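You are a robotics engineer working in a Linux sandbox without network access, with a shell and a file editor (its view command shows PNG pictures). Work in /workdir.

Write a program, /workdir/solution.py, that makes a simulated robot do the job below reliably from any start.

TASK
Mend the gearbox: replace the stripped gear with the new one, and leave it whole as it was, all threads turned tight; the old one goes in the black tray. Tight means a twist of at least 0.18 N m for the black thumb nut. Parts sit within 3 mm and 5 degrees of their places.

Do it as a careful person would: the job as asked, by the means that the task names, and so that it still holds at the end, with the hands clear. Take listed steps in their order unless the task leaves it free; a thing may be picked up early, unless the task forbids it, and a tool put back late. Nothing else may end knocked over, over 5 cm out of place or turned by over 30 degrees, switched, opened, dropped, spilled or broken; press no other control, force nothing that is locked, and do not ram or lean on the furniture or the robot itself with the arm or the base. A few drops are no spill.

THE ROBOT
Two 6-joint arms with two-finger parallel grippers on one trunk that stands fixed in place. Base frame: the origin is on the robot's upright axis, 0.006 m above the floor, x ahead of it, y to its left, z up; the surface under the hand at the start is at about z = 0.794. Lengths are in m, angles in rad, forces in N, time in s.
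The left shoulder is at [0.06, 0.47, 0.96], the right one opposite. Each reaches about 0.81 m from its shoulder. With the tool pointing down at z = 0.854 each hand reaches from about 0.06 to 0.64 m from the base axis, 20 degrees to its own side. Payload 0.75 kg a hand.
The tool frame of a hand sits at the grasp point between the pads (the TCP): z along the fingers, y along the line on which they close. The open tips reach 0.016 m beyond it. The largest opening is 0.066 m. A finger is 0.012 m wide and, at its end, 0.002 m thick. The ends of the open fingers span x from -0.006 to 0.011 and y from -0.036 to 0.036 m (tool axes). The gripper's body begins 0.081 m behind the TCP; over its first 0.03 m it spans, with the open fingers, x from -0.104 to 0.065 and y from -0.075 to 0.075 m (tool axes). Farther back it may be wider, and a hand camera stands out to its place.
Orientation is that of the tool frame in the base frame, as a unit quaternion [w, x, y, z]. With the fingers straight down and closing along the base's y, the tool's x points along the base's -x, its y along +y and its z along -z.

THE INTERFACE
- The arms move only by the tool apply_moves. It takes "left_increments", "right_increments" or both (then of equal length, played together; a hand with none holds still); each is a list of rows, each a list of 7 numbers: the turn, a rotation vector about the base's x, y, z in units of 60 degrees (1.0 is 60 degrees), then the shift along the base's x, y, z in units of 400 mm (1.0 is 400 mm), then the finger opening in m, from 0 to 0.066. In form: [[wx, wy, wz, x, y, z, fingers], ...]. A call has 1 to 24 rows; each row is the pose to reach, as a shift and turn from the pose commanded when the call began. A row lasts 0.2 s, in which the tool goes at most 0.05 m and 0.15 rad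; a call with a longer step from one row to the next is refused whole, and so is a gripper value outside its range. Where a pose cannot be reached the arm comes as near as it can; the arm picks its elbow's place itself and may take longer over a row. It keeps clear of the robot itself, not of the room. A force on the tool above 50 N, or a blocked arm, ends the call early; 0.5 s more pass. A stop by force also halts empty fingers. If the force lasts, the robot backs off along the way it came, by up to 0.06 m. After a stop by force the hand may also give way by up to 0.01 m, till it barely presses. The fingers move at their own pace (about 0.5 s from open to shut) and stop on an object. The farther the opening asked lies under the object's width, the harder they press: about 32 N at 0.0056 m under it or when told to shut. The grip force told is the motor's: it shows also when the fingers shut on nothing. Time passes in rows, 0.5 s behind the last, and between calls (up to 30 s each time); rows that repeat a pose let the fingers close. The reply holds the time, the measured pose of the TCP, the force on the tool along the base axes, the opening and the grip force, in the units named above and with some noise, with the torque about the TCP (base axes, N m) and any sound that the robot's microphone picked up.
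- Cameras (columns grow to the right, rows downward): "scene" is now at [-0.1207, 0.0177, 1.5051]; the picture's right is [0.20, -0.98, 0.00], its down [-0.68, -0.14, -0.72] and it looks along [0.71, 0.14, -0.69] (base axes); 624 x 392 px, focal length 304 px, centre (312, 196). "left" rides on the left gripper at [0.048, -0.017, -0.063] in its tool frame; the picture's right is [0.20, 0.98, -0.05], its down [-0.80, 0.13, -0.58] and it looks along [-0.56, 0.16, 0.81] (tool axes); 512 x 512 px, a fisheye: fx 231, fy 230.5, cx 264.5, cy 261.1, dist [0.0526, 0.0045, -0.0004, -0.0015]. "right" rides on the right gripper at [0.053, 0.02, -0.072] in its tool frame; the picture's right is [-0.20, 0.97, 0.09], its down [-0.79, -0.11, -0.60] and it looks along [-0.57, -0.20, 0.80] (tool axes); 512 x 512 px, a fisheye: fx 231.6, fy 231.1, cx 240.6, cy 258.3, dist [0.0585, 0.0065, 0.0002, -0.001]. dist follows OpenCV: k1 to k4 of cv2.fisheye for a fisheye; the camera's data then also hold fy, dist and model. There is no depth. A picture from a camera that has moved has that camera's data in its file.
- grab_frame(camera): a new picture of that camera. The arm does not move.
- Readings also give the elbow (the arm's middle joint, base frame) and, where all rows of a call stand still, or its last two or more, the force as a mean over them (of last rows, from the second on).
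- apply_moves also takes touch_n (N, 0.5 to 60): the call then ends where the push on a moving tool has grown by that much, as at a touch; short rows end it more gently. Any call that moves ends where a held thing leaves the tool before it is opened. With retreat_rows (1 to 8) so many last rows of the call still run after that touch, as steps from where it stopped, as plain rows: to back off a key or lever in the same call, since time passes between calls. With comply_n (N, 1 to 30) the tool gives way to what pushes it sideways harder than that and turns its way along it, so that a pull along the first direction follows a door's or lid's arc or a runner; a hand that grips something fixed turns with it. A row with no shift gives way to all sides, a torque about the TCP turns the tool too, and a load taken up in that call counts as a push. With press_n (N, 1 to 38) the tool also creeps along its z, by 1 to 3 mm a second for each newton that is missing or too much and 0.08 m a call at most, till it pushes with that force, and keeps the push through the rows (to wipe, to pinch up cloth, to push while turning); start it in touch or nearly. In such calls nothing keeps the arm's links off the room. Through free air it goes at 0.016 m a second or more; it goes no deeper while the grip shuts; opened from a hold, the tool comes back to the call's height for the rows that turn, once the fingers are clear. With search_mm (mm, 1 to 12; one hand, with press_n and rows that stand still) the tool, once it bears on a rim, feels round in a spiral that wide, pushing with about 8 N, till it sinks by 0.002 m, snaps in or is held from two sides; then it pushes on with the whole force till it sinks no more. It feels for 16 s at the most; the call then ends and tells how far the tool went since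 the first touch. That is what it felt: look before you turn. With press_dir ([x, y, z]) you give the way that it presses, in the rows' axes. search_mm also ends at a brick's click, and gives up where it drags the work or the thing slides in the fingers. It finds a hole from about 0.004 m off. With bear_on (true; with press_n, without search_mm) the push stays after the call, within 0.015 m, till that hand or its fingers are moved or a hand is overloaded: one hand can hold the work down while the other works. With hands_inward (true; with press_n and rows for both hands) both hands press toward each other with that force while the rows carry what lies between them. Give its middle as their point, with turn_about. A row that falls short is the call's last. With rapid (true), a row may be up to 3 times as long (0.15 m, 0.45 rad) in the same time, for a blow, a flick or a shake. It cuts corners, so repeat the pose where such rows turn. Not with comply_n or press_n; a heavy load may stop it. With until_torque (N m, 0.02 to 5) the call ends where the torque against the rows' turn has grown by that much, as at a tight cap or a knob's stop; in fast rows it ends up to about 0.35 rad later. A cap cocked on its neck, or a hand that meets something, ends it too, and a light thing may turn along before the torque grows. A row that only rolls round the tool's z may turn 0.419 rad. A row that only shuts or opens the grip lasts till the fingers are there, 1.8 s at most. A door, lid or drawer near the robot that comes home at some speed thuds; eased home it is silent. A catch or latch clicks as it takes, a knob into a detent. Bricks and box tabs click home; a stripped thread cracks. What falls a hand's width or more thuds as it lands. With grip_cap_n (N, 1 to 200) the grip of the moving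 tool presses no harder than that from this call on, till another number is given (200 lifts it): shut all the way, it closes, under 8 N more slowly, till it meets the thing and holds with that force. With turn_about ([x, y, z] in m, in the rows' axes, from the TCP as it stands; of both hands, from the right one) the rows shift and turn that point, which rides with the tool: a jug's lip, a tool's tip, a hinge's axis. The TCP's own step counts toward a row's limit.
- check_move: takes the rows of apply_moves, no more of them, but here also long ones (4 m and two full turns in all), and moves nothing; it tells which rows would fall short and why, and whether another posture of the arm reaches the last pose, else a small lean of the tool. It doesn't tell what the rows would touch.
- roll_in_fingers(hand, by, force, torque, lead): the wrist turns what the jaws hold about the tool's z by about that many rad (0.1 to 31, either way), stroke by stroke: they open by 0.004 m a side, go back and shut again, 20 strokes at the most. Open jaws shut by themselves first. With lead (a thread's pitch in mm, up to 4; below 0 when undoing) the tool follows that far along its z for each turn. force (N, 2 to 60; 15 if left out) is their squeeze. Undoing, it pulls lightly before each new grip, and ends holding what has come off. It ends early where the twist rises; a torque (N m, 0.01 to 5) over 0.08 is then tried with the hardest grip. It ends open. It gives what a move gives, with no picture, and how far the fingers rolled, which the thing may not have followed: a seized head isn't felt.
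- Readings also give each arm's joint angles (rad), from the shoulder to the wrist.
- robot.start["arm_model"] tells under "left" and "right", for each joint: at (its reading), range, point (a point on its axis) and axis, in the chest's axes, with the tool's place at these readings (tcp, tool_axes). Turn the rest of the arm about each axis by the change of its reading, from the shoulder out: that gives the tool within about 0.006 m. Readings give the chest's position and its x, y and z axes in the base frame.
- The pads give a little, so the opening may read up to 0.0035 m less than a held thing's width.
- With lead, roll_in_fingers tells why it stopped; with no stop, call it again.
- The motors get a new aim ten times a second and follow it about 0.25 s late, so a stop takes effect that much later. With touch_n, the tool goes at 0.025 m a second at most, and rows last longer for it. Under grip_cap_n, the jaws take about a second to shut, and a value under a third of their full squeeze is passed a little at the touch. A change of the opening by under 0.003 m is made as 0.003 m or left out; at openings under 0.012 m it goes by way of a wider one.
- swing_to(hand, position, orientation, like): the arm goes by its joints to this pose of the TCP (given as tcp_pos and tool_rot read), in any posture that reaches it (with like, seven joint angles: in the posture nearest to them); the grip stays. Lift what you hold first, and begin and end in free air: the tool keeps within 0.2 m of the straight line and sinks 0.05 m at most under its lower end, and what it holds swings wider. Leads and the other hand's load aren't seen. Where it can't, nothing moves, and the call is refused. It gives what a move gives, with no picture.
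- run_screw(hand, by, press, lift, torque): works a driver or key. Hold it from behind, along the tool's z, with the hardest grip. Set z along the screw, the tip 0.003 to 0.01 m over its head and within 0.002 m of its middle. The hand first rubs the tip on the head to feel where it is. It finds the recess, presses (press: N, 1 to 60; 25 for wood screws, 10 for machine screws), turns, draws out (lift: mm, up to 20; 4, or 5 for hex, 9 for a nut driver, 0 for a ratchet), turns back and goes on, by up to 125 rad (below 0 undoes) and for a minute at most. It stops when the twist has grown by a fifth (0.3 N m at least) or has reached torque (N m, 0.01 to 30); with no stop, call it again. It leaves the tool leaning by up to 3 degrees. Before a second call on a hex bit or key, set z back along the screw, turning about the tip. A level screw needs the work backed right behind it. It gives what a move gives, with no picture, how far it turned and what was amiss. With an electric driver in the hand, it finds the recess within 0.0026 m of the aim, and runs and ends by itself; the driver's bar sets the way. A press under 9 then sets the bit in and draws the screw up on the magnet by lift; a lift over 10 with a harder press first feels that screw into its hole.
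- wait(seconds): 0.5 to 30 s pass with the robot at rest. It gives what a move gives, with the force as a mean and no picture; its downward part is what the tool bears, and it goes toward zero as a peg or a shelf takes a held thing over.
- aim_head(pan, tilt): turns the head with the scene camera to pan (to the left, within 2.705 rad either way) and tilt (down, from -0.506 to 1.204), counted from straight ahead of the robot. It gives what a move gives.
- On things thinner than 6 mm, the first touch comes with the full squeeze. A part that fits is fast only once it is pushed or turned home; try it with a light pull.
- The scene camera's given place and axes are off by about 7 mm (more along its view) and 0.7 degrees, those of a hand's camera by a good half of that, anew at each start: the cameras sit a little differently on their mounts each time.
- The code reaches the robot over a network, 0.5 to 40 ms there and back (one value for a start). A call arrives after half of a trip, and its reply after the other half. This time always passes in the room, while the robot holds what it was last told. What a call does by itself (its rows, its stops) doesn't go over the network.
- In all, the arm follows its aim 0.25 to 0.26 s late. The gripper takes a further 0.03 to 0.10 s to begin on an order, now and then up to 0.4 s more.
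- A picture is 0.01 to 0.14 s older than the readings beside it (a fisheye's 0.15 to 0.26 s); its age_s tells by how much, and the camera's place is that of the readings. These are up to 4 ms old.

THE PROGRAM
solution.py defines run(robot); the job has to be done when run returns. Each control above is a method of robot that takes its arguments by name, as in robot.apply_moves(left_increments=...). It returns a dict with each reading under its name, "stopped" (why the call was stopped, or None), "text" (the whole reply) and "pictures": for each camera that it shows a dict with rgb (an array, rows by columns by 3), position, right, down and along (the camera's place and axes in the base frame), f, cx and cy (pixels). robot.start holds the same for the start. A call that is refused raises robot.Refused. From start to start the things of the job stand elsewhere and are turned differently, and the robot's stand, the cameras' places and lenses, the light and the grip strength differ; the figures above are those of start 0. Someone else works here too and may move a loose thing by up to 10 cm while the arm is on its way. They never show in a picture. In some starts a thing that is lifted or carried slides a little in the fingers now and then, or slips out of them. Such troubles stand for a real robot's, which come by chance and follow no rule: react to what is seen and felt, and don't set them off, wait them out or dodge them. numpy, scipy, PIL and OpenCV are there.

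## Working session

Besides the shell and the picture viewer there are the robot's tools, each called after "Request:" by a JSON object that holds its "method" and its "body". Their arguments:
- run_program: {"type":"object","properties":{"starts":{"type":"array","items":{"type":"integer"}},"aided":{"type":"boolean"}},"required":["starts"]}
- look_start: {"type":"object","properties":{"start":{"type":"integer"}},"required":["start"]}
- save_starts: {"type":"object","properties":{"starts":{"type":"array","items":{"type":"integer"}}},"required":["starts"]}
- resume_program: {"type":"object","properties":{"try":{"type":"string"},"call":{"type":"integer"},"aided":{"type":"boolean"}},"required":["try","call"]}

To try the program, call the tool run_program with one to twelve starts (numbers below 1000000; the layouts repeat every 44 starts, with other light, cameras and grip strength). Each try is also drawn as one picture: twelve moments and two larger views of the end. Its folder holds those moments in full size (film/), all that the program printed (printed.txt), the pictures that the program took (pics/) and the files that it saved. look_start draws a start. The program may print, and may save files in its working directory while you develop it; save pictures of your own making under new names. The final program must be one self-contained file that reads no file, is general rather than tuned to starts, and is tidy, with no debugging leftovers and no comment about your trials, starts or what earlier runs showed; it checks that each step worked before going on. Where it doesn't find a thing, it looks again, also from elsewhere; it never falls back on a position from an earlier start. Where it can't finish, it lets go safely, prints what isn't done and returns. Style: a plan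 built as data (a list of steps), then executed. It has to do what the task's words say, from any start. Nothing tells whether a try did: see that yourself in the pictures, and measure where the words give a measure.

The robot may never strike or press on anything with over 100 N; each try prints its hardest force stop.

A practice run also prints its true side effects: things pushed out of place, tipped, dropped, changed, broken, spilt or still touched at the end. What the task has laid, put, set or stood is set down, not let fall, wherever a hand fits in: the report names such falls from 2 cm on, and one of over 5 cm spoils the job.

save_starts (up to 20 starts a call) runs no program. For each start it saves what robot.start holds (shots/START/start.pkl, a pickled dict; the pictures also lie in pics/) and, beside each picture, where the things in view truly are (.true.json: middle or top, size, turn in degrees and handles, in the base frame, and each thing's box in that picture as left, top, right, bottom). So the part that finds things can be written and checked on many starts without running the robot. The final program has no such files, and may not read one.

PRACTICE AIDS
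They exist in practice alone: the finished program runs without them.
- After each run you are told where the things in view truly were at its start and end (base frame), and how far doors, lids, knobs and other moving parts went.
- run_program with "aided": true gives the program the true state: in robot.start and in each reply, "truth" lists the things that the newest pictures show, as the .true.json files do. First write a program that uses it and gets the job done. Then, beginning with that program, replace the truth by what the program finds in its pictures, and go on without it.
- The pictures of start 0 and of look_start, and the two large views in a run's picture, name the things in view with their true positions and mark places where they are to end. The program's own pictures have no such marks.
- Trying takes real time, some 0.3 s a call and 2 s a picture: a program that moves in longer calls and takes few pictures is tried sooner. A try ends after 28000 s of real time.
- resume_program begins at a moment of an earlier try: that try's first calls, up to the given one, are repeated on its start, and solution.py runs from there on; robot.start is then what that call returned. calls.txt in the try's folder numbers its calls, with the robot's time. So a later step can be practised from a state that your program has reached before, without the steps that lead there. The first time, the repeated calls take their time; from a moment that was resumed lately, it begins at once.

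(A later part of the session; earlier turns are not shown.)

```bash
cd /workdir && cat src/e_arm.py src/z_plan.py
```

```text
# ---------------------------------------------------------------- arms

JOINTS = [0, 1, 3, 4, 5, 6]
STIFFNESS = np.array([80.0, 80.0, 80.0, 10.0, 10.0, 10.0])  # N m per rad
JUMP = np.array([2.0, 7.0, 7.0, 7.0, 7.0, 7.0]) * 1e-3  # how far a joint slips once it breaks loose, rad
SAG = np.array([0.0, -18.0, 0.0, 0.0, -16.0, 0.0]) * 1e-3  # lag that bears the arm's weight, rad
PRESSING = 2.8  # N m at the shoulder: more than friction gives, so the hand bears on something
SQUEEZE = 60  # a limit above the grip's full force, under which the jaws shut slowly
ELBOW_LEAST = 0.35
ROLL_MOST = 2.98
LEAN_FIRST = np.array([1, 1, 1, 0.02, 0.02, 0.02])
REST = np.array([0.3, -0.65, 1.75, 0.0, 1.8, 0.0])  # folded up beside the shoulder
WIDE = 0.066
DOWN = np.diag([-1.0, 1.0, -1.0])


def pointing_down(position, yaw):
    """A tool pose with the fingers down and the camera looking along yaw."""
    return frame(rot(UP * yaw) @ DOWN, position)


Shot = namedtuple("Shot", "view angles opening")


class Arm:
    """One arm: its kinematics, its friction and what is known about its true pose."""

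    def __init__(self, robot, side, unknowns):
        self.robot, self.side = robot, side
        self.offset, self.bend, self.play = unknowns.reshape(3, 6)  # kept up to date by World
        model, chest = robot.start["arm_model"][side], np.array(robot.start["chest position"])
        self.axes = unit(np.array(model["axis"])[JOINTS])
        self.pivots = np.array(model["point"])[JOINTS] + chest
        self.zero = np.array(model["at"])[JOINTS]
        self.tool = frame(Rotation.from_matrix(np.array(model["tool_axes"]).T).as_matrix(), model["tcp"] + chest)
        self.limits = np.array(model["range"])[JOINTS].T
        self.limits[0, [2, 4]] = 0.28, 0.12  # neither elbow nor wrist is ever told to go straight
        self.shoulder = self.pivots[1]
        self.link_length = norm(self.pivots[2] - self.shoulder)  # of the upper arm and of the forearm
        self.hand_length = norm(self.tool[:3, 3] - self.pivots[4])
        self.undoing = -np.sign(self.axes[5] @ self.tool[:3, 2])  # the way the last joint undoes a nut
        self.band = np.array([2.5, 22.0, 9.0, 4.0, 4.0, 4.0]) * 1e-3  # lag that friction causes, rad
        self.jaws, self.resting, self.flicked = WIDE, False, np.zeros(6, bool)
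        self.take(robot.start)
        self.sag = SAG
        self.aim = self.solve(pointing_down(self.pose[:3, 3], 0), self.angles) - self.sag
        self.first = Shot(View(robot.start["pictures"][side]), self.angles, self.opening)
        self.bracket = self.told = inv(self.pose) @ self.first.view.pose

    def forward(self, angles):
        """The tool's pose and the Jacobian at these joint angles."""
        pose, axes, pivots = np.eye(4), [], []
        for axis, pivot, angle in zip(self.axes, self.pivots, angles - self.zero):
            axes.append(pose[:3, :3] @ axis)
            pivots.append(apply(pose, pivot))
            turn = rot(axis * angle)
            pose = pose @ frame(turn, pivot - turn @ pivot)
        pose = pose @ self.tool
        return pose, np.hstack([np.cross(axes, pose[:3, 3] - pivots), axes]).T

    def solve(self, goal, angles):
        """Joint angles near the given ones that reach goal, or come near it with the elbow still bent."""
        for _ in range(30):
            pose, jacobian = self.forward(angles + self.offset)
            miss = gap(goal, moved(pose, self.play))
            if norm(miss) < 1e-5:
                break
            step = np.linalg.solve(jacobian.T @ jacobian + 1e-5 * np.eye(6), jacobian.T @ miss)
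            if angles[2] + step[2] < ELBOW_LEAST:
                step[2] = ELBOW_LEAST - angles[2]
                rest = np.arange(6) != 2
                step[rest] = np.linalg.lstsq(jacobian[:, rest] * LEAN_FIRST[:, None],
                                             (miss - jacobian[:, 2] * step[2]) * LEAN_FIRST, rcond=None)[0]
            angles = angles + step * min(1.0, 0.4 / max(abs(step).max(), 1e-9))
            if norm(step) < 1e-5:
                break
        return angles

    def take(self, reply):
        """Takes in the readings of a reply."""
        self.reply = reply
        position = np.array(reply[self.side + "_tcp_pos"])
        angles = np.array(reply[self.side + "_joint angles"])[JOINTS]
        pose, jacobian = self.forward(angles)
        self.angles = angles + np.linalg.pinv(jacobian[:3]) @ (position - pose[:3, 3])
        self.jacobian = jacobian
        self.opening = reply[self.side + "_opening"]
        wrench = np.r_[reply[self.side + "_contact_force"], reply[self.side + "_moment"]]
        self.twist, self.strain = wrench[5], wrench @ jacobian[:, 1] * np.sign(jacobian[2, 1])

    def pose_at(self, angles):
        """The best knowledge of the tool's true pose at these readings."""
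        return moved(self.forward(angles + self.offset)[0], self.play)

    @property
    def pose(self):
        return self.pose_at(self.angles)

    @property
    def mount(self):
        """The camera's true pose in the tool's axes."""
        return nudge(self.bend) @ self.bracket

    @property
    def lag(self):
        return self.aim - self.angles

    def follow(self, path, retreat=True, shut_rows=0, **options):
        """Commands a list of joint angles, in as many rows and calls as that takes. Blocked, it backs off."""
        rows = [self.aim]
        for angles in np.clip(path, *(self.limits - self.sag)):
            change = angles - rows[-1]
            six = self.forward(rows[-1] + change / 2)[1] @ change
            count = int(max(norm(six[:3]) / 0.044, norm(six[3:]) / (0.135 if change[:5].any() else 0.4))) + 1
            rows += list(np.linspace(rows[-1], angles, count + 1)[1:])
        self.aim, self.flicked = rows[-1], np.zeros(6, bool)
        poses = [self.forward(row + self.sag)[0] for row in rows]
        for first in range(0, len(rows) - 1, 24):
            steps = [gap(pose, poses[first]) for pose in poses[first + 1:first + 25]]
            steps = [np.r_[step[3:] / np.radians(60), step[:3] / 0.4, self.jaws * (row >= shut_rows)].tolist()
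                     for row, step in enumerate(steps, first)]
            self.take(self.robot.apply_moves(**{self.side + "_increments": steps}, **options))
            why = self.reply["stopped"] or "out of reach" in self.reply["text"] and "a place is out of reach"
            if why:
                self.aim = self.angles - self.sag
                if retreat and "left the tool" not in why:
                    self.follow(rows[norm(rows - self.angles).argmin()::-1][:4], retreat=False)
                raise Mishap(why)

    def relax(self, lag=None):
        """In free air, a lag beyond friction, or beyond the given one, counts as sag."""
        excess = self.lag - (np.clip(self.lag, -self.band, self.band) if lag is None else lag)
        self.aim, self.sag = self.aim - excess, self.sag + excess

    def go(self, *goals, pace=0.03, **options):
        """Moves through free air along straight lines, leading each joint by its friction."""
        angles, lag, path = self.angles, self.lag, []
        for goal in goals:
            end = self.solve(goal, angles)
            roll = np.clip(wrap(end[5]), -ROLL_MOST, ROLL_MOST)
            origin = self.pose_at(angles)
            six = gap(self.pose_at(np.r_[end[:5], angles[5]]), origin)
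            count = int(max(norm(six[:3]) / pace, norm(six[3:]) / 0.12)) + 1
            straight = angles
            for k, turned in enumerate(np.linspace(angles[5], roll, count + 1)[1:], 1):
                straight = self.solve(moved(origin, six * k / count), straight)
                ahead = np.r_[straight[:5], turned]
                lag = np.clip(lag + 4 * (ahead - angles) * self.band / JUMP, -self.band, self.band)
                angles = ahead
                path.append(angles + lag)
        self.follow(path, **options)
        note("go", self.lag * 1000, round(self.angles[5], 2), self.strain)
        if self.strain < PRESSING:
            self.relax()

    def swing(self, *postures):
        """Moves through free air joint by joint."""
        self.play[:] = 0
        self.follow(postures)
        self.relax()

    def rest(self):
        """Folds the arm and swings it out of the way."""
        if not self.resting:
            self.swing(np.r_[self.angles[0], REST[1:5], self.angles[5]], REST)
            self.resting = True

    def unfold(self, goal):
        """Swings the resting arm towards goal and unfolds it to there."""
        if self.resting:
            way = goal[:3, 3] - self.shoulder
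            waist = self.axes[0, 2] * np.arctan2(way[1], way[0])
            end = self.solve(goal, np.array([waist, 0.7, 1.0, 0.0, 1.4, 0.0]))
            end[5] = np.clip(wrap(end[5]), -ROLL_MOST, ROLL_MOST)
            self.swing(np.r_[waist, REST[1:5], end[5]], end)
            self.resting = False

    def roll(self, angle):
        """Turns the last joint alone to this angle."""
        self.follow([np.r_[self.aim[:5], angle]])

    def push(self, force):
        """Bears down with about this many newtons beyond friction; below zero it pulls up."""
        aim = self.aim.copy()
        aim[1] = self.angles[1] + np.sign(force) * self.band[1] - force * self.jacobian[2, 1] / STIFFNESS[1]
        self.follow([aim] * 2)

    def land(self, lowest, firmness=1.0):
        """Sinks till something bears the hand (True) or the tool is down at the height lowest (False)."""
        force = 1.2
        while self.pose[2, 3] > lowest:
            height = self.pose[2, 3]
            self.push(force)
            note("land", (self.pose[2, 3] - height) * 1000, self.lag * 1000, self.strain)
            still = height - self.pose[2, 3] < 0.8 * MM
            if self.strain > PRESSING * (firmness + 0.4 * (not still)) or force > 6:
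                return True
            force = force + 0.9 if still else 1.2
        return False

    def wiggle(self, width, twist=0.0):
        """Circles the wrist, wider and then narrower again, so that a held part finds its way."""
        phases = np.arange(1, 24)
        sizes = np.sin(np.pi * phases / 23) ** 0.6
        self.follow([self.aim + size * np.array([0, 0, 0, width * np.cos(1.1 * phase), width * np.sin(1.1 * phase),
                                                 twist * np.sin(1.9 * phase)]) for phase, size in zip(phases, sizes)])

    def upright(self, position):
        """The pose at position with the fingers straight down and the wrist turned as it is."""
        return pointing_down(position, yaw_of(self.pose) + np.pi)

    def trim(self, goal, tolerance, point=(0, 0, 0), length=0.0, height=None):
        """Brings a point of the tool over its goal with the wrist alone, which has the least friction.

        The tolerance also holds this length away from the point. With a height, it gives up once the hand
        is that far above or below the goal; without, it allows for the arc on which the hand will land.
        """
        for tolerance in tolerance * np.linspace(0.95, 1.7, 12):
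            lever = self.pose[:3, :3] @ point
            slopes = self.jacobian[:3] + np.cross(self.jacobian[3:].T, lever).T
            miss = apply(goal, point) - apply(self.pose, point)
            if height is None:
                miss -= slopes[:, 1] * miss[2] / slopes[2, 1]
            elif abs(miss[2]) > height:
                break
            miss[2], slopes[2] = length * gap(goal, self.pose)[5], max(length, MM) * self.jacobian[5]
            note("trim", miss * 1000, self.lag * 1000)
            if norm(miss) < tolerance:
                return True
            need = np.r_[0, 0, 0, np.linalg.solve(slopes[:, 3:], miss)]
            active = abs(need) * norm(slopes.T) > 0.55 * tolerance
            self.relax(np.where(active & self.flicked, 0.6 * need, self.lag))
            end = self.angles + np.where(active, need, self.lag)
            if not self.flicked.any():
                end[1] = self.angles[1]  # a strained shoulder would creep while the wrist shakes
            away = end - active * 0.025
            self.follow([away, away, end, end])
            self.relax(self.lag * [0.5, 1, 0.5, 1, 1, 1])
            self.flicked = active
        return False

    def reach(self, goal, tolerance=0.6 * MM, height=1.2 * MM, **trim):
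        """Moves to goal and corrects what friction leaves; False if something is in the way."""
        sags, places = [], []
        for lax in np.linspace(1, 2, 8):
            sags.append(self.sag)
            self.go(goal, pace=0.012)
            miss = gap(goal, self.pose)
            note("reach", miss * 1000, self.lag * 1000)
            if abs(miss[2]) < height * lax and norm(miss[:2]) < 2.5 * MM * lax:
                if self.trim(goal, tolerance * lax, height=height * lax + MM, **trim):
                    break
                continue
            places.append(miss[:3])
            stuck = len(places) > 2 and np.ptp(places[-3:] @ unit(miss[:3])) < 0.1 * norm(miss[:3]) > 0.3 * MM
            stuck &= miss[2] < height * lax  # nothing is in the way upward
            if stuck or self.strain > 1.5 * PRESSING and miss[2] < -height:
                self.ease(sags[-3 if stuck else -1])
                note("blocked")
                return False
        return True

    def ease(self, sag):
        """Stops pressing: what was counted as sag since it had this value was an obstacle."""
        self.relax(self.lag + self.sag - sag)
        self.follow([self.angles] * 2)

    def grip(self, opening, force=SQUEEZE, pressing=False):
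        """Works the jaws; unless it is to keep pressing, with the arm unstrained, so that the hand stays put."""
        aim = self.aim if pressing else self.angles
        if opening and not self.jaws:
            self.follow([aim] * 2)
        self.jaws = opening
        self.follow([aim] * 4, grip_cap_n=force)
        for _ in range(3):
            if abs(self.opening - opening) > 2 * MM and self.reply[self.side + "_grip_force"] < 5:
                self.take(self.robot.wait(seconds=0.5))

    def snap(self):
        """A picture of the hand's camera with the readings that go with it, taken at rest."""
        self.take(self.robot.wait(seconds=0.5))
        return Shot(View(self.robot.grab_frame(camera=self.side)["pictures"][self.side]), self.angles, self.opening)

    def calibrate(self, shots):
        """Finds where the camera truly sits from the fingers' outlines."""
        fit = Fit(lambda x: [(shot.view, fingers(moved(self.told, x), shot.opening), 2) for shot in shots],
                  [4 * MM] * 3 + [0.002] * 3, (45, 30, 16, 8, 4, 2, 2))
        note("calibrate", self.side, fit.x * 1000, fit.share)
        if fit.share < 0.5:
            raise Failure(f"the {self.side} camera does not show the fingers")
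        self.bracket = moved(self.told, fit.x)


# ---------------------------------------------------------------- the plan

Step = namedtuple("Step", "words skill part", defaults=[None])

PLAN = [
    Step("look over the bench", Job.survey),
    Step("unscrew", Job.unscrew, "first nut"),
    Step("unscrew", Job.unscrew, "second nut"),
    Step("take off", Job.take_out, "cover"),
    Step("take out", Job.take_out, "rod"),
    Step("take out", Job.take_out, "green gear"),
    Step("discard", Job.discard, "stripped gear"),
    Step("put in", Job.put_in, "new gear"),
    Step("put back", Job.put_in, "green gear"),
    Step("put back", Job.put_in, "rod"),
    Step("align", Job.align, "rod"),
    Step("put back", Job.put_in, "cover"),
    Step("screw on", Job.screw_on, "first nut"),
    Step("screw on", Job.screw_on, "second nut"),
    Step("leave the gearbox where it stood", Job.slide_home),
    Step("align", Job.align, "rod"),
    Step("take the hands away", Job.withdraw),
]
ATTEMPTS = 8


def describe(step):
    return f"{step.words} the {step.part}" if step.part else step.words


def perform(job, step):
    """Does one step; after a mishap it looks at things anew and tries again."""
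    parts = [part for part in job.world.parts if part.name == step.part]
    for attempt in range(ATTEMPTS):
        try:
            if attempt:
                job.recover(parts)
            return step.skill(job, *parts)
        except (Mishap, job.robot.Refused) as mishap:
            print(f"{describe(step)}: {mishap}")
            note("MISHAP", mishap)
    raise Failure(f"it went wrong {ATTEMPTS} times")


def run(robot):
    job = Job(robot)
    for index, step in enumerate(PLAN):
        try:
            perform(job, step)
        except Failure as failure:
            print(f"Stopped, because {failure}. Not done: {'; '.join(map(describe, PLAN[index:]))}.")
            with suppress(Failure, Mishap, robot.Refused):
                job.let_go()
                job.withdraw()
            return
    print("The gearbox is mended.")
```

```bash
cd /workdir && cat src/i_job.py src/h_plan.py; cat dev/exp11.py; cat dev/resume.txt
```

```text
# ---------------------------------------------------------------- getting about and looking

CROSSING = 0.115  # the TCP's height over the table at which hand and load clear the gearbox
LYING = np.array([5 * MM, 5 * MM, 1.5 * MM, 0.005, 0.005, 0.08])  # how far a part may be off: on the table,
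SLIM = LYING * [1, 1, 0.15, 1, 1, 1]  # there too, if its width tells little about its distance,
HELD = np.array([2 * MM, 0.3 * MM, 2 * MM, 0.012, 0.04, 0.012])  # in the fingers,
PIVOTING = HELD * [0.3, 1, 0.1, 0.2, 1, 1]  # in the fingers if it is long and held by one end,
THREADED = np.array([0.4 * MM, 0.4 * MM, 3 * MM, 0.01, 0.01, 1e-4])  # and on a stud or shaft
TOOTHED = (0.025, 0.025, 0.007)  # the ripple that teeth make in a picture: on either edge, and on top
WIDER = (16, 10, 6, 3, 2)  # pixels within which the edges of a part that has shifted are sought


class Scout:
    """Moves the hands about and finds things with the cameras."""

    def __init__(self, robot):
        self.robot, self.world = robot, World(robot)
        self.planner = self.home = None
        self.tracked = False  # whether the last picture showed the gearbox where it should be

    def raised(self, pose):
        return shifted(pose, UP * max(self.world.table + CROSSING - pose[2, 3], 0))

    def rise(self, arm):
        if arm.pose[2, 3] < self.world.table + CROSSING - 5 * MM:
            arm.go(self.raised(arm.pose), pace=0.02)

    def withdraw(self, busy=None):
        """Brings the arms to rest, save a busy one."""
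        for arm in self.world.arms:
            if arm is not busy:
                self.rise(arm)
                arm.rest()

    def travel(self, arm, goal):
        """Goes up, across and down to goal, with the other arm at rest; the hand turns where it has room."""
        self.withdraw(arm)
        middle = arm.shoulder + 0.85 * (self.world.box[:3, 3] - arm.shoulder)

        def carried(pose, place):
            turn = bearing(place - arm.shoulder) - bearing(pose[:3, 3] - arm.shoulder)
            straighten = unit(np.cross(UP, pose[:3, 2])) * max(tilt_of(pose) - 0.5, 0)
            return frame(rot(UP * turn) @ rot(straighten) @ pose[:3, :3], (*place[:2], pose[2, 3]))

        end = self.raised(goal)
        arm.unfold(shifted(carried(end, middle), 0.04 * UP))
        self.rise(arm)
        arm.play[:] = 0
        start = arm.pose
        places = np.array([(start[:3, 3] + end[:3, 3]) / 2, start[:3, 3], end[:3, 3], (*middle[:2], end[2, 3])])
        sweep = 0.13 * np.column_stack([np.cos(ALL_ROUND), np.sin(ALL_ROUND), 0 * ALL_ROUND]) + 0.08 * UP
        place = places[np.minimum(self.planner.bench.room(places[:, None] + sweep).min(1), 0.02).argmax()]
        arm.go(carried(start, place), carried(end, place), end)
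        if end[2, 3] > goal[2, 3] + MM:
            arm.go(goal, pace=0.02)

    def overview(self, pan):
        self.withdraw()
        self.robot.aim_head(pan=pan, tilt=0.95)
        return View(self.robot.grab_frame(camera="scene")["pictures"]["scene"])

    def view(self, target, distance, turn=0.0, lean=0.0, arm=None):
        """A hand picture of target, by default from the arm that gets there best; and that arm."""
        arms = [arm] if arm else self.world.arms
        views = {arm: self.planner.viewpoint(arm, target, distance, turn, lean) for arm in arms}
        arm = min(views, key=lambda arm: views[arm][0] + 2 * arm.resting)
        self.travel(arm, views[arm][1])
        return arm, arm.snap()

    def look(self, arm):
        shot = arm.snap()
        self.tracked = self.world.track(arm, shot)
        note("look", self.tracked, truth=self.world)
        return shot

    def refine(self, arm, shot, part, spread):
        """Takes a part's pose from a picture that shows it about where it is expected; gives how well it does."""
        world, spread = self.world, np.r_[spread[:5], 1e-4 if part.round else spread[5]]
        share, pose = 0.0, None
        for wider, reaches, doubt, gain in ((spread, CLOSE, 1, 0), (spread, NEAR, 0.95, 0.04), (spread, WIDER, 0.97, 0.03),
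                                            (3 * spread + np.repeat([MM, 0], 3), WIDER, 0.75, 0.12)):
            if share < doubt:
                other = world.locate(arm, [shot], part, [world.pose(part)], wider, reaches)
                if other[0] > share + gain:
                    share, pose = other
        if share > GOOD:
            world.assign(part, part.holder, pose)
        return share

    def on_seat(self, arm, shot, part):
        """How well a picture shows a part anywhere along its shaft, stud or guide, and its pose there."""
        guesses = [shifted(self.world.seat(part), UP * height) for height in np.arange(0, part.free + MM, 3.5 * MM)]
        return self.world.locate(arm, [shot], part, guesses, np.maximum(part.slack or 0, THREADED), enough=1.1)

    def spot(self, arm, shot, part, least=SURE):
        """Seeks a lying part in a picture, round where it is thought to be; False if it is not there."""
        world = self.world
        guesses = world.guesses(arm, shot, part, np.r_[part.local[:2, 3], world.table + 2 * MM])
        if part in (world.cover, world.rod):
            guesses = [pose for guess in guesses for pose in turned(guess, (0, np.pi))]
        share, pose = world.locate(arm, [shot], part, guesses, LYING * [1, 1, 3, 1, 1, 1],
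                                   WIDER if part in world.trays else (8, 5, 3, 2))
        found = share > least and abs(pose[2, 3] - world.table) < 0.015
        if found:
            world.assign(part, None, shifted(pose, UP * (world.table - pose[2, 3]) * (part in world.trays)))
        return found

    def glimpse(self, arm, shot, part):
        """Finds a lying part in a picture, where it is expected or else nearby; False if it is not there."""
        last = part.local
        share = self.refine(arm, shot, part, SLIM if part is self.world.rod else LYING)
        flat = last[2, 2] > 0.99 and last[2, 3] < self.world.table + 0.01
        seen = share > 0.85 or flat and self.spot(arm, shot, part, max(SURE, share + 0.1)) or share > GOOD
        if part.round:
            part.local = frame(last[:3, :3], part.local[:3, 3])
        elif part in self.world.trays:
            part.local = level((*part.local[:2, 3], self.world.table), yaw_of(part.local))
        return seen

    def haunts(self, part, arm=None):
        """Where to look for a part, and from which side: where it was, where overviews suggest, then all over."""
        world, last = self.world, self.world.pose(part)

        def within_reach(poses):
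            return (pose for pose in poses if any(self.planner.viewpoint(one, pose[:3, 3], 0.19)[0] < AWKWARD
                                                  for one in ([arm] if arm else world.arms)))

        for turn in (0, 2.1, -2.1):
            yield last, turn
        for pan in (0, -0.5, 0.5):
            for guess in within_reach(world.suggest(self.overview(pan), part)[:3]):
                yield guess, 4 * pan
        places = [level((x, y, world.table)) for x in (0.33, 0.52) for y in np.linspace(-0.6, 0.6, 7)]
        for place in within_reach(sorted([world.box, *places], key=lambda pose: norm((pose - last)[:2, 3]))):
            yield place, 0

    def seek_box(self, arm=None):
        """Finds the gearbox; gives the arm and the picture that showed it."""
        world = self.world
        for pose, turn in self.haunts(world.case, arm):
            world.state[[0, 1, 3]] = *pose[:2, 3], yaw_of(pose)
            seeker, shot = self.view(pose[:3, 3] + 0.04 * UP, 0.21, turn, 0.15, arm)
            if seeker.bracket is seeker.told:
                seeker.calibrate([seeker.first, shot])
            if world.track(seeker, shot, search=True):
                return seeker, shot
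        raise Failure("the gearbox is nowhere to be seen")

    def seek_tray(self, tray, arm=None):
        """Finds a tray; gives the arm and the picture that showed it. Given an arm, it keeps to that one."""
        for pose, turn in self.haunts(tray, arm):
            tray.local = level((*pose[:2, 3], self.world.table), yaw_of(pose))
            seeker, shot = self.view(tray.local[:3, 3], 0.19, turn, arm=arm)
            if self.spot(seeker, shot, tray):
                note("found", tray.name, tray.local[:3, 3] * 1000)
                return seeker, shot
            if arm and turn < 0:
                raise Mishap(f"the {tray.name} is not where it was")
        raise Failure(f"the {tray.name} is nowhere to be seen")

    def inspect(self, part, guesses):
        """Looks from three sides at what seems to be a part; gives its pose, or None if it is something else."""
        arm, shots = None, []
        for turn, lean in ((-1.6, 0), (0, 0.5), (1.6, 0)):
            arm, shot = self.view(apply(guesses[0], part.waist), 0.15, turn, lean, arm)
            shots.append(shot)
        share, pose = self.world.locate(arm, shots, part, guesses, TUMBLED, (12, 8, 5, 3, 2), 1.1)
        note("inspect", part.name, share, pose[:3, 3] * 1000, np.degrees(np.arccos(pose[2, 2])))
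        return pose if share > SURE and self.world.vacant(part, pose) else None

    def seek(self, part):
        """Finds a loose part, however it lies."""
        world, refuted = self.world, []
        for place, turn in self.haunts(part):
            part.lay(level((*place[:2, 3], world.table)))
            arm, shot = self.view(part.local[:3, 3], 0.19, turn)
            for guesses in world.rummage(arm, shot, part, place[:3, 3])[:3]:
                if all(norm((guesses[0] - other)[:3, 3]) > 0.01 for other in refuted[-3:]):
                    pose = self.inspect(part, guesses)
                    if pose is not None:
                        return part.lay(pose)
                    refuted.append(guesses[0])
        raise Failure(f"the {part.name} is nowhere to be seen")

    def rolled(self, rod):
        """How far the lying rod has rolled, told by its teeth: on either side, on top, or else underneath."""
        world, signs = self.world, []
        target = apply(rod.local, (-0.028, 0, 0.005))
        arm = world.nearest(target)
        for side in (1, -1):
            turn = wrap(yaw_of(rod.local) - side * np.pi / 2 - bearing(target - arm.shoulder))
            shot = self.view(target, 0.11, turn, arm=arm)[1]
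            self.refine(arm, shot, rod, SLIM)
            lines = world.ripple(arm, shot, np.arange(-8, 9))
            signs.append(np.array([lines[-5:].max(), lines[:5].max(), lines[6:11].mean()]) / TOOTHED)
        note("ripple", *signs)
        return (0, np.pi, np.pi / 2, -np.pi / 2)[np.argmax([*np.max(signs, 0), 0.6])]

    def calibrate(self, arm):
        """Learns an arm's errors from pictures of the gearbox from several sides."""
        world, shots = self.world, [arm.first, self.seek_box(arm)[1]]
        for distance, turn, lean in ((0.17, -1.7, 0.1), (0.17, 1.7, 0.1), (0.16, 0, 0.5), (0.14, 0, 0)):
            shots.append(self.view(world.box[:3, 3] + 0.04 * UP, distance, turn, lean, arm)[1])
            if len(shots) < 5:
                arm.calibrate(shots)
            self.tracked = world.track(arm, shots[-1])
            note("track", self.tracked, truth=world)
        note("offsets", arm.offset * 1000, arm.bend * 1000)

    def survey(self):
        """Maps the bench, calibrates both arms and finds the gearbox, the trays and the new gear."""
        world = self.world
        for pan in (0, -0.4, 0.4):
            view = self.overview(pan)
            for part in (world.case, *world.trays):
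                guesses = world.suggest(view, part)
                if not guesses:
                    break
                if part is world.case:
                    world.state[[0, 1, 3]] = *guesses[0][:2, 3], yaw_of(guesses[0])
                else:
                    part.local = guesses[0]
            else:
                break
        else:
            raise Failure(f"the {part.name} is nowhere to be seen")
        self.planner, rough = Planner(world, Bench(view, world)), world.box[:3, 3]
        for arm in sorted(world.arms, key=lambda arm: norm(arm.shoulder - rough)):
            self.calibrate(arm)
        if norm(world.box[:3, 3] - rough) < 0.05:
            self.planner.bench.shift(world.box[:3, 3] - rough)
        self.home = world.box
        for tray in sorted(world.trays, key=lambda tray: norm(tray.local[:3, 3] - arm.shoulder)):
            sight = self.seek_tray(tray)
            if tray is world.spares:
                world.new.local = shifted(tray.local, 4 * MM * UP)
                if not self.spot(*sight, world.new):
                    self.seek(world.new)


# ---------------------------------------------------------------- choosing grips and places

TIP = 16 * MM  # from the TCP to the fingertips
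AJAR = 14 * MM  # how much wider than a part the jaws open
AWKWARD = 10.0  # the cost of a pose at one of its limits
REACH = (0.54, 0.595)  # from shoulder to wrist: with ease, and at most
LEANS = (0, -0.1, 0.1, -0.2, 0.2, -0.3, 0.3, -0.4, 0.4, -0.5, 0.5)
STOOPS = (0, -0.2, 0.2, -0.5, 0.5, -0.7, 0.7)  # leans for a toppled part
ALL_ROUND = np.arange(24) * np.pi / 12
LENGTHWISE = np.add.outer([0, np.pi], [0, -0.25, 0.25, -0.5, 0.5]).ravel()

# Poses that a part might take, what it may touch there, and whether it lies among the gearbox's pieces.
Stands = namedtuple("Stands", "poses costs ignore cramped", defaults=[False])
Choice = namedtuple("Choice", "cost arm grip source target")


def ramp(value, easy, limit):
    """A cost that grows from nothing at easy to AWKWARD at limit."""
    return AWKWARD * np.maximum((value - easy) / (limit - easy), 0) ** 3


def turned(pose, yaws):
    return np.array([pose @ level((0, 0, 0), yaw) for yaw in yaws])


def spread_out(poses, points):
    """The points in each of the poses."""
    return points @ poses[:, :3, :3].transpose(0, 2, 1) + poses[:, None, :3, 3]


def way_up(tool):
    """The steepest way up that runs along the pads."""
    return unit(UP - tool[:3, 1] * tool[2, 1])


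def hand_points(arm, opening):
    """Points that bound the hand, in tool axes: fingers, body and camera."""
    sections = [(-4, 11, 2, 16), (-10, 15, 12, -7), (-17, 21, 22, -29), (-30, 40, 26, -50)]
    points = [(x, side * (opening / MM / 2 + y), z) for *xs, y, z in sections for x in xs for side in (1, -1)]
    points += [(x, y, -81) for x in (-104, -20, 65) for y in np.linspace(-75, 75, 5)]
    points += [arm.mount[:3, 3] / MM + (x, y, 8) for x in (-15, 20) for y in (-20, 20)]
    return np.array(points) * MM


def elbow_places(arm, wrists):
    """Places of the elbow for places of the wrist, both counted from the shoulder."""
    rise = unit(UP - unit(wrists) * unit(wrists)[:, 2:])
    return wrists / 2 + rise * np.sqrt(np.maximum(arm.link_length ** 2 - norm(wrists / 2) ** 2, 0))[:, None]


class Planner:
    """Chooses the arm, the grip and the place for a part."""

    def __init__(self, world, bench):
        self.world, self.bench = world, bench

    def best(self, arm, stands, grip=np.eye(4), opening=WIDE):
        """The cost and pose of the stand that the arm serves best with this grip."""
        tools = stands.poses @ grip
        wrists = tools[:, :3, 3] - arm.hand_length * tools[:, :3, 2] - arm.shoulder
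        elbows = elbow_places(arm, wrists)
        hinges = np.cross(unit(wrists - elbows), tools[:, :3, 2])
        rolls = np.arccos((unit(hinges) * tools[:, :3, 1]).sum(1).clip(-1, 1))
        costs = stands.costs + ramp(norm(wrists + 0.02 * UP), *REACH) + ramp(rolls, 2.3, 2.85) + 0.05 * rolls
        costs += ramp((hinges * unit(np.cross(UP, wrists))).sum(1), 0.4, 0.1)  # a straight wrist would flip
        costs += ramp(elbows[:, 2], 0.1, 0.065)  # the shoulder leans no farther
        few = np.argsort(costs)[:300]
        points = spread_out(tools[few], hand_points(arm, opening))
        forearms = arm.shoulder + np.linspace(elbows[few], wrists[few], 6, axis=1)[:, 1:]
        costs = costs[few] + ramp(self.world.room(points, stands.ignore).min(1), 0.025, 0.002)
        costs += ramp(points[:, 16:, 2].min(1) - self.world.table, 0.02, 0.004)
        costs += ramp(self.bench.room(points).min(1), 0.04, -0.004)
        costs += ramp(self.bench.room(forearms, high=True).min(1).clip(0.038), 0.08, 0.03)
        if stands.cramped:
            costs += ramp(self.world.nooks(points).min(1), 0.012, -0.002)
        return costs.min(), stands.poses[few[costs.argmin()]]

    def opening(self, part):
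        return min(part.width * self.world.size + AJAR, WIDE)

    def grip(self, part, turn=0.0, lean=0.0):
        """The tool's pose in a part's axes. A nut lies on the wrist's axis, the rest in the middle of the pads."""
        pad = np.array([0 if part in self.world.nuts else 2.5 * MM, 0, TIP])
        size, leaning = self.world.size, frame(rot((0, lean, 0)))
        if part.upset and part.round:
            height = apply(part.local, part.waist * size)[2] - part.lowest(part.local, size)
            above = pointing_down(UP * max(9 * MM - height, 0), turn) @ leaning @ frame(None, UP * 5 * MM - pad)
            return frame(rot((0, -part.upset, 0)), part.waist * size) @ above
        return pointing_down(part.grip * size + UP * abs(lean) * 4 * MM, turn) @ leaning @ frame(None, -pad)

    def choose(self, part, targets):
        """The best way to take a part from where it is to one of the targets."""
        sources, best, toppled = self.present(part), None, part.upset and part.round
        steepest = 2 if toppled else 0.42 if self.world in (*sources.ignore, *targets.ignore) else 0.7
        for lean in STOOPS if toppled else LEANS[:1] if part in self.world.nuts else LEANS:
            for arm in self.world.arms:
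                for turn in (0,) if part.round and not toppled else (0, np.pi):
                    grip = self.grip(part, turn, lean)
                    cost, source = self.best(arm, sources, grip, self.opening(part))
                    cost += ramp(abs(lean), -0.2, steepest)
                    cost += 0.5 * turn * (part is self.world.rod)  # the fingers would hide its long end
                    if best is None or cost < best.cost:
                        more, target = self.best(arm, targets, grip, self.opening(part))
                        if best is None or cost + more < best.cost:
                            best = Choice(cost + more, arm, grip, source, target)
        return best

    def righting(self, part):
        """The best way to take up a toppled part and to let go of it nearer upright."""
        stands, ways = self.aside(part), []
        outward = stands.poses[:, :3, 3] - self.world.nearest(part.local[:3, 3]).shoulder
        costs = stands.costs + 3 * np.cos(bearing(outward) - bearing(stands.poses[:, :3, 0])) ** 2 * part.round
        for by in (1.4, 1.2, 0.9, 0.5) if part.round else (0.8,):
            tilt = max(part.upset - by, 0) * part.round
            tipped = part.resting(rot((0, tilt, 0) if part.round else (-np.sign(part.upset) * by, 0, 0)), self.world.size)
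            choice = self.choose(part, Stands(stands.poses @ tipped, costs, stands.ignore))
            ways.append((choice.cost + 30 * max(tilt, 0.3), choice))
        return min(ways, key=lambda way: way[0])[1]

    def present(self, part):
        """A part where it is."""
        world, pose = self.world, self.world.pose(part)
        if part.holder is world:
            return self.seat(part, frame(world.box[:3, :3], pose[:3, 3]) if part.round else pose)
        around = [tray for tray in world.trays if outside(apply(inv(tray.local), pose[:3, 3]), tray.half) < 0]
        cramped = bool(world.over_box(apply(pose, rim(part.half))))
        poses = turned(pose, ALL_ROUND if part.round and tilt_of(pose) < 0.31 else [0])
        return Stands(poses, 0.0, (part, *around, *[world] * cramped), cramped)

    def seat(self, part, pose=None):
        """A part in the gearbox. The jaws close across it, clear of the other shafts."""
        yaws = ALL_ROUND if part in self.world.nuts else LENGTHWISE if part.round else np.zeros(1)
        costs = 0.0 if part in self.world.nuts else 4 * np.sin(yaws) ** 2
        return Stands(turned(self.world.seat(part) if pose is None else pose, yaws), costs, (part, self.world))

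    def tray(self, part):
        """A part on the floor of the black tray."""
        places = np.array([(x, y, 4) for x in (-10, 0, 10) for y in (-10, 0, 10)]) * MM
        poses = np.concatenate([turned(self.world.bin.local @ level(place), ALL_ROUND) for place in places])
        return Stands(poses, np.repeat(100 * norm(places[:, :2]), len(ALL_ROUND)), (part, self.world.bin))

    def aside(self, part, attitude=None, taker=None):
        """A part on the bare table near the gearbox; if need be tipped, or where another arm can take it."""
        world, steps = self.world, np.arange(-0.32, 0.33, 0.0125)
        places = world.box[:3, 3] + [(x, y, 0) for x in steps for y in steps]
        places = places[np.minimum(self.bench.inside(places), world.room(places, (part,))) > part.half.min()]
        if not len(places):
            raise Failure(f"there is no room on the table for the {part.name}")
        poses = np.tile(turned(np.eye(4), ALL_ROUND), (len(places), 1, 1))
        poses[:, :3, 3] = places = np.repeat(places, len(ALL_ROUND), 0)
        points = spread_out(poses, rim(part.half * world.size))
        costs = ramp(self.bench.inside(points).min(1), 0.035, -0.004) + 8 * norm(places - world.box[:3, 3])
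        costs += ramp(world.room(points, (part,)).min(1), 0.045, 0.008)
        if taker:
            costs += 60 * np.maximum(norm((places - taker.shoulder)[:, :2]) - 0.52, 0)
        return Stands(poses @ part.resting(attitude, world.size), costs - costs.min(), (part,))

    def stretch(self, poses):
        """The cost of reaching both nuts, with the gearbox in each of these poses."""
        world = self.world
        nuts = spread_out(poses, np.array([nut.seat[:3, 3] for nut in world.nuts]) * world.size)
        spans = [norm(nuts + UP * (0.04 + arm.hand_length) - arm.shoulder) for arm in world.arms]
        return ramp(np.min(spans, 0), *REACH).sum(1)

    def slid(self, home, working):
        """The gearbox slid back home or, while working, to a place near it where the arms reach its nuts."""
        world, steps = self.world, np.arange(-10, 11) * 0.01
        origin = level((*home[:2, 3], world.table), yaw_of(home))
        moves = np.array([(x, y, 0, 0, 0, yaw) for x in steps for y in steps for yaw in np.linspace(-0.3, 0.3, 5)])
        poses = np.array([moved(origin, move) for move in moves])
        points = spread_out(poses, rim(np.array([0.096, 0.042]) * world.size) + [0.006, 0, 0])
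        costs = 40 * norm((poses - world.box)[:, :2, 3]) + 4 * abs(moves[:, 5])
        costs += ramp(world.room(points, (world,)).min(1), 0.02, 0)
        if working:
            costs += self.stretch(poses) + ramp(self.bench.inside(points).min(1), 0.02, -0.015)
        else:
            costs += ramp(norm(moves[:, :2]), 0.012, 0.03) + ramp(abs(moves[:, 5]), 0, 0.3)
        return Stands(poses, costs - costs.min(), (world,))

    def book(self):
        """Keeps a place on the table for each part that is laid aside, the most demanding first."""
        world = self.world
        for part in (world.cover, *world.nuts, world.rod, world.green):
            if part.holder is not world:
                continue
            choice = self.choose(part, self.aside(part))
            part.booked = choice.target
            note("booked", part.name, choice.arm.side, round(choice.cost, 1), choice.target[:3, 3] * 1000)

    def viewpoint(self, arm, target, distance, turn=0.0, lean=0.0):
        """The cost and tool pose of a view of target from above, with the wrist near this turn and lean."""
        eye, out = arm.mount[:3, 3], unit((target - arm.shoulder) * [1, 1, 0])
        aside = np.cross(out, UP)
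        options = [(far, twist, tip) for far in (0, 0.03, 0.06) for twist in wrap(ALL_ROUND)
                   for tip in np.arange(-0.4, 0.8, 0.1)]
        tools = []
        for far, twist, tip in options:
            tool = frame(rot(aside * tip) @ rot(UP * (bearing(out) + twist)) @ DOWN)
            tools.append(shifted(tool, target - apply(tool, eye + (distance + far) * unit([0.025, 0, TIP] - eye))))
        tools, (far, twist, tip) = np.array(tools), np.transpose(options)
        costs = 20 * far + (twist - turn) ** 2 + 15 * (tip - lean) ** 2
        costs += ramp(tools[:, 2, 3] - min(self.world.table + 0.11, target[2] + distance - 0.095), 0.015, 0)
        return self.best(arm, Stands(tools, costs, ()))




def run(robot):
    robot=Spy(robot);job,i=restore_at(robot);_JOB[0]=job;w=job.world;rod=w.rod
    job.seek(rod)
    for k in range(6):
        rod.upset=-1.57;c=job.planner.righting(rod);job.pick(rod,c);job.set_right(rod,c);job.seek(rod)
        t=_T['orange pusher rod'];note('PEEK',job.rolled(rod),t['centre'],t['tilt'],t['yaw'])
    job.retrieve(rod);note('PEEK',_T['orange pusher rod']['tilt'])
    perform(job,PLAN[9])
030_start169 9 654
```

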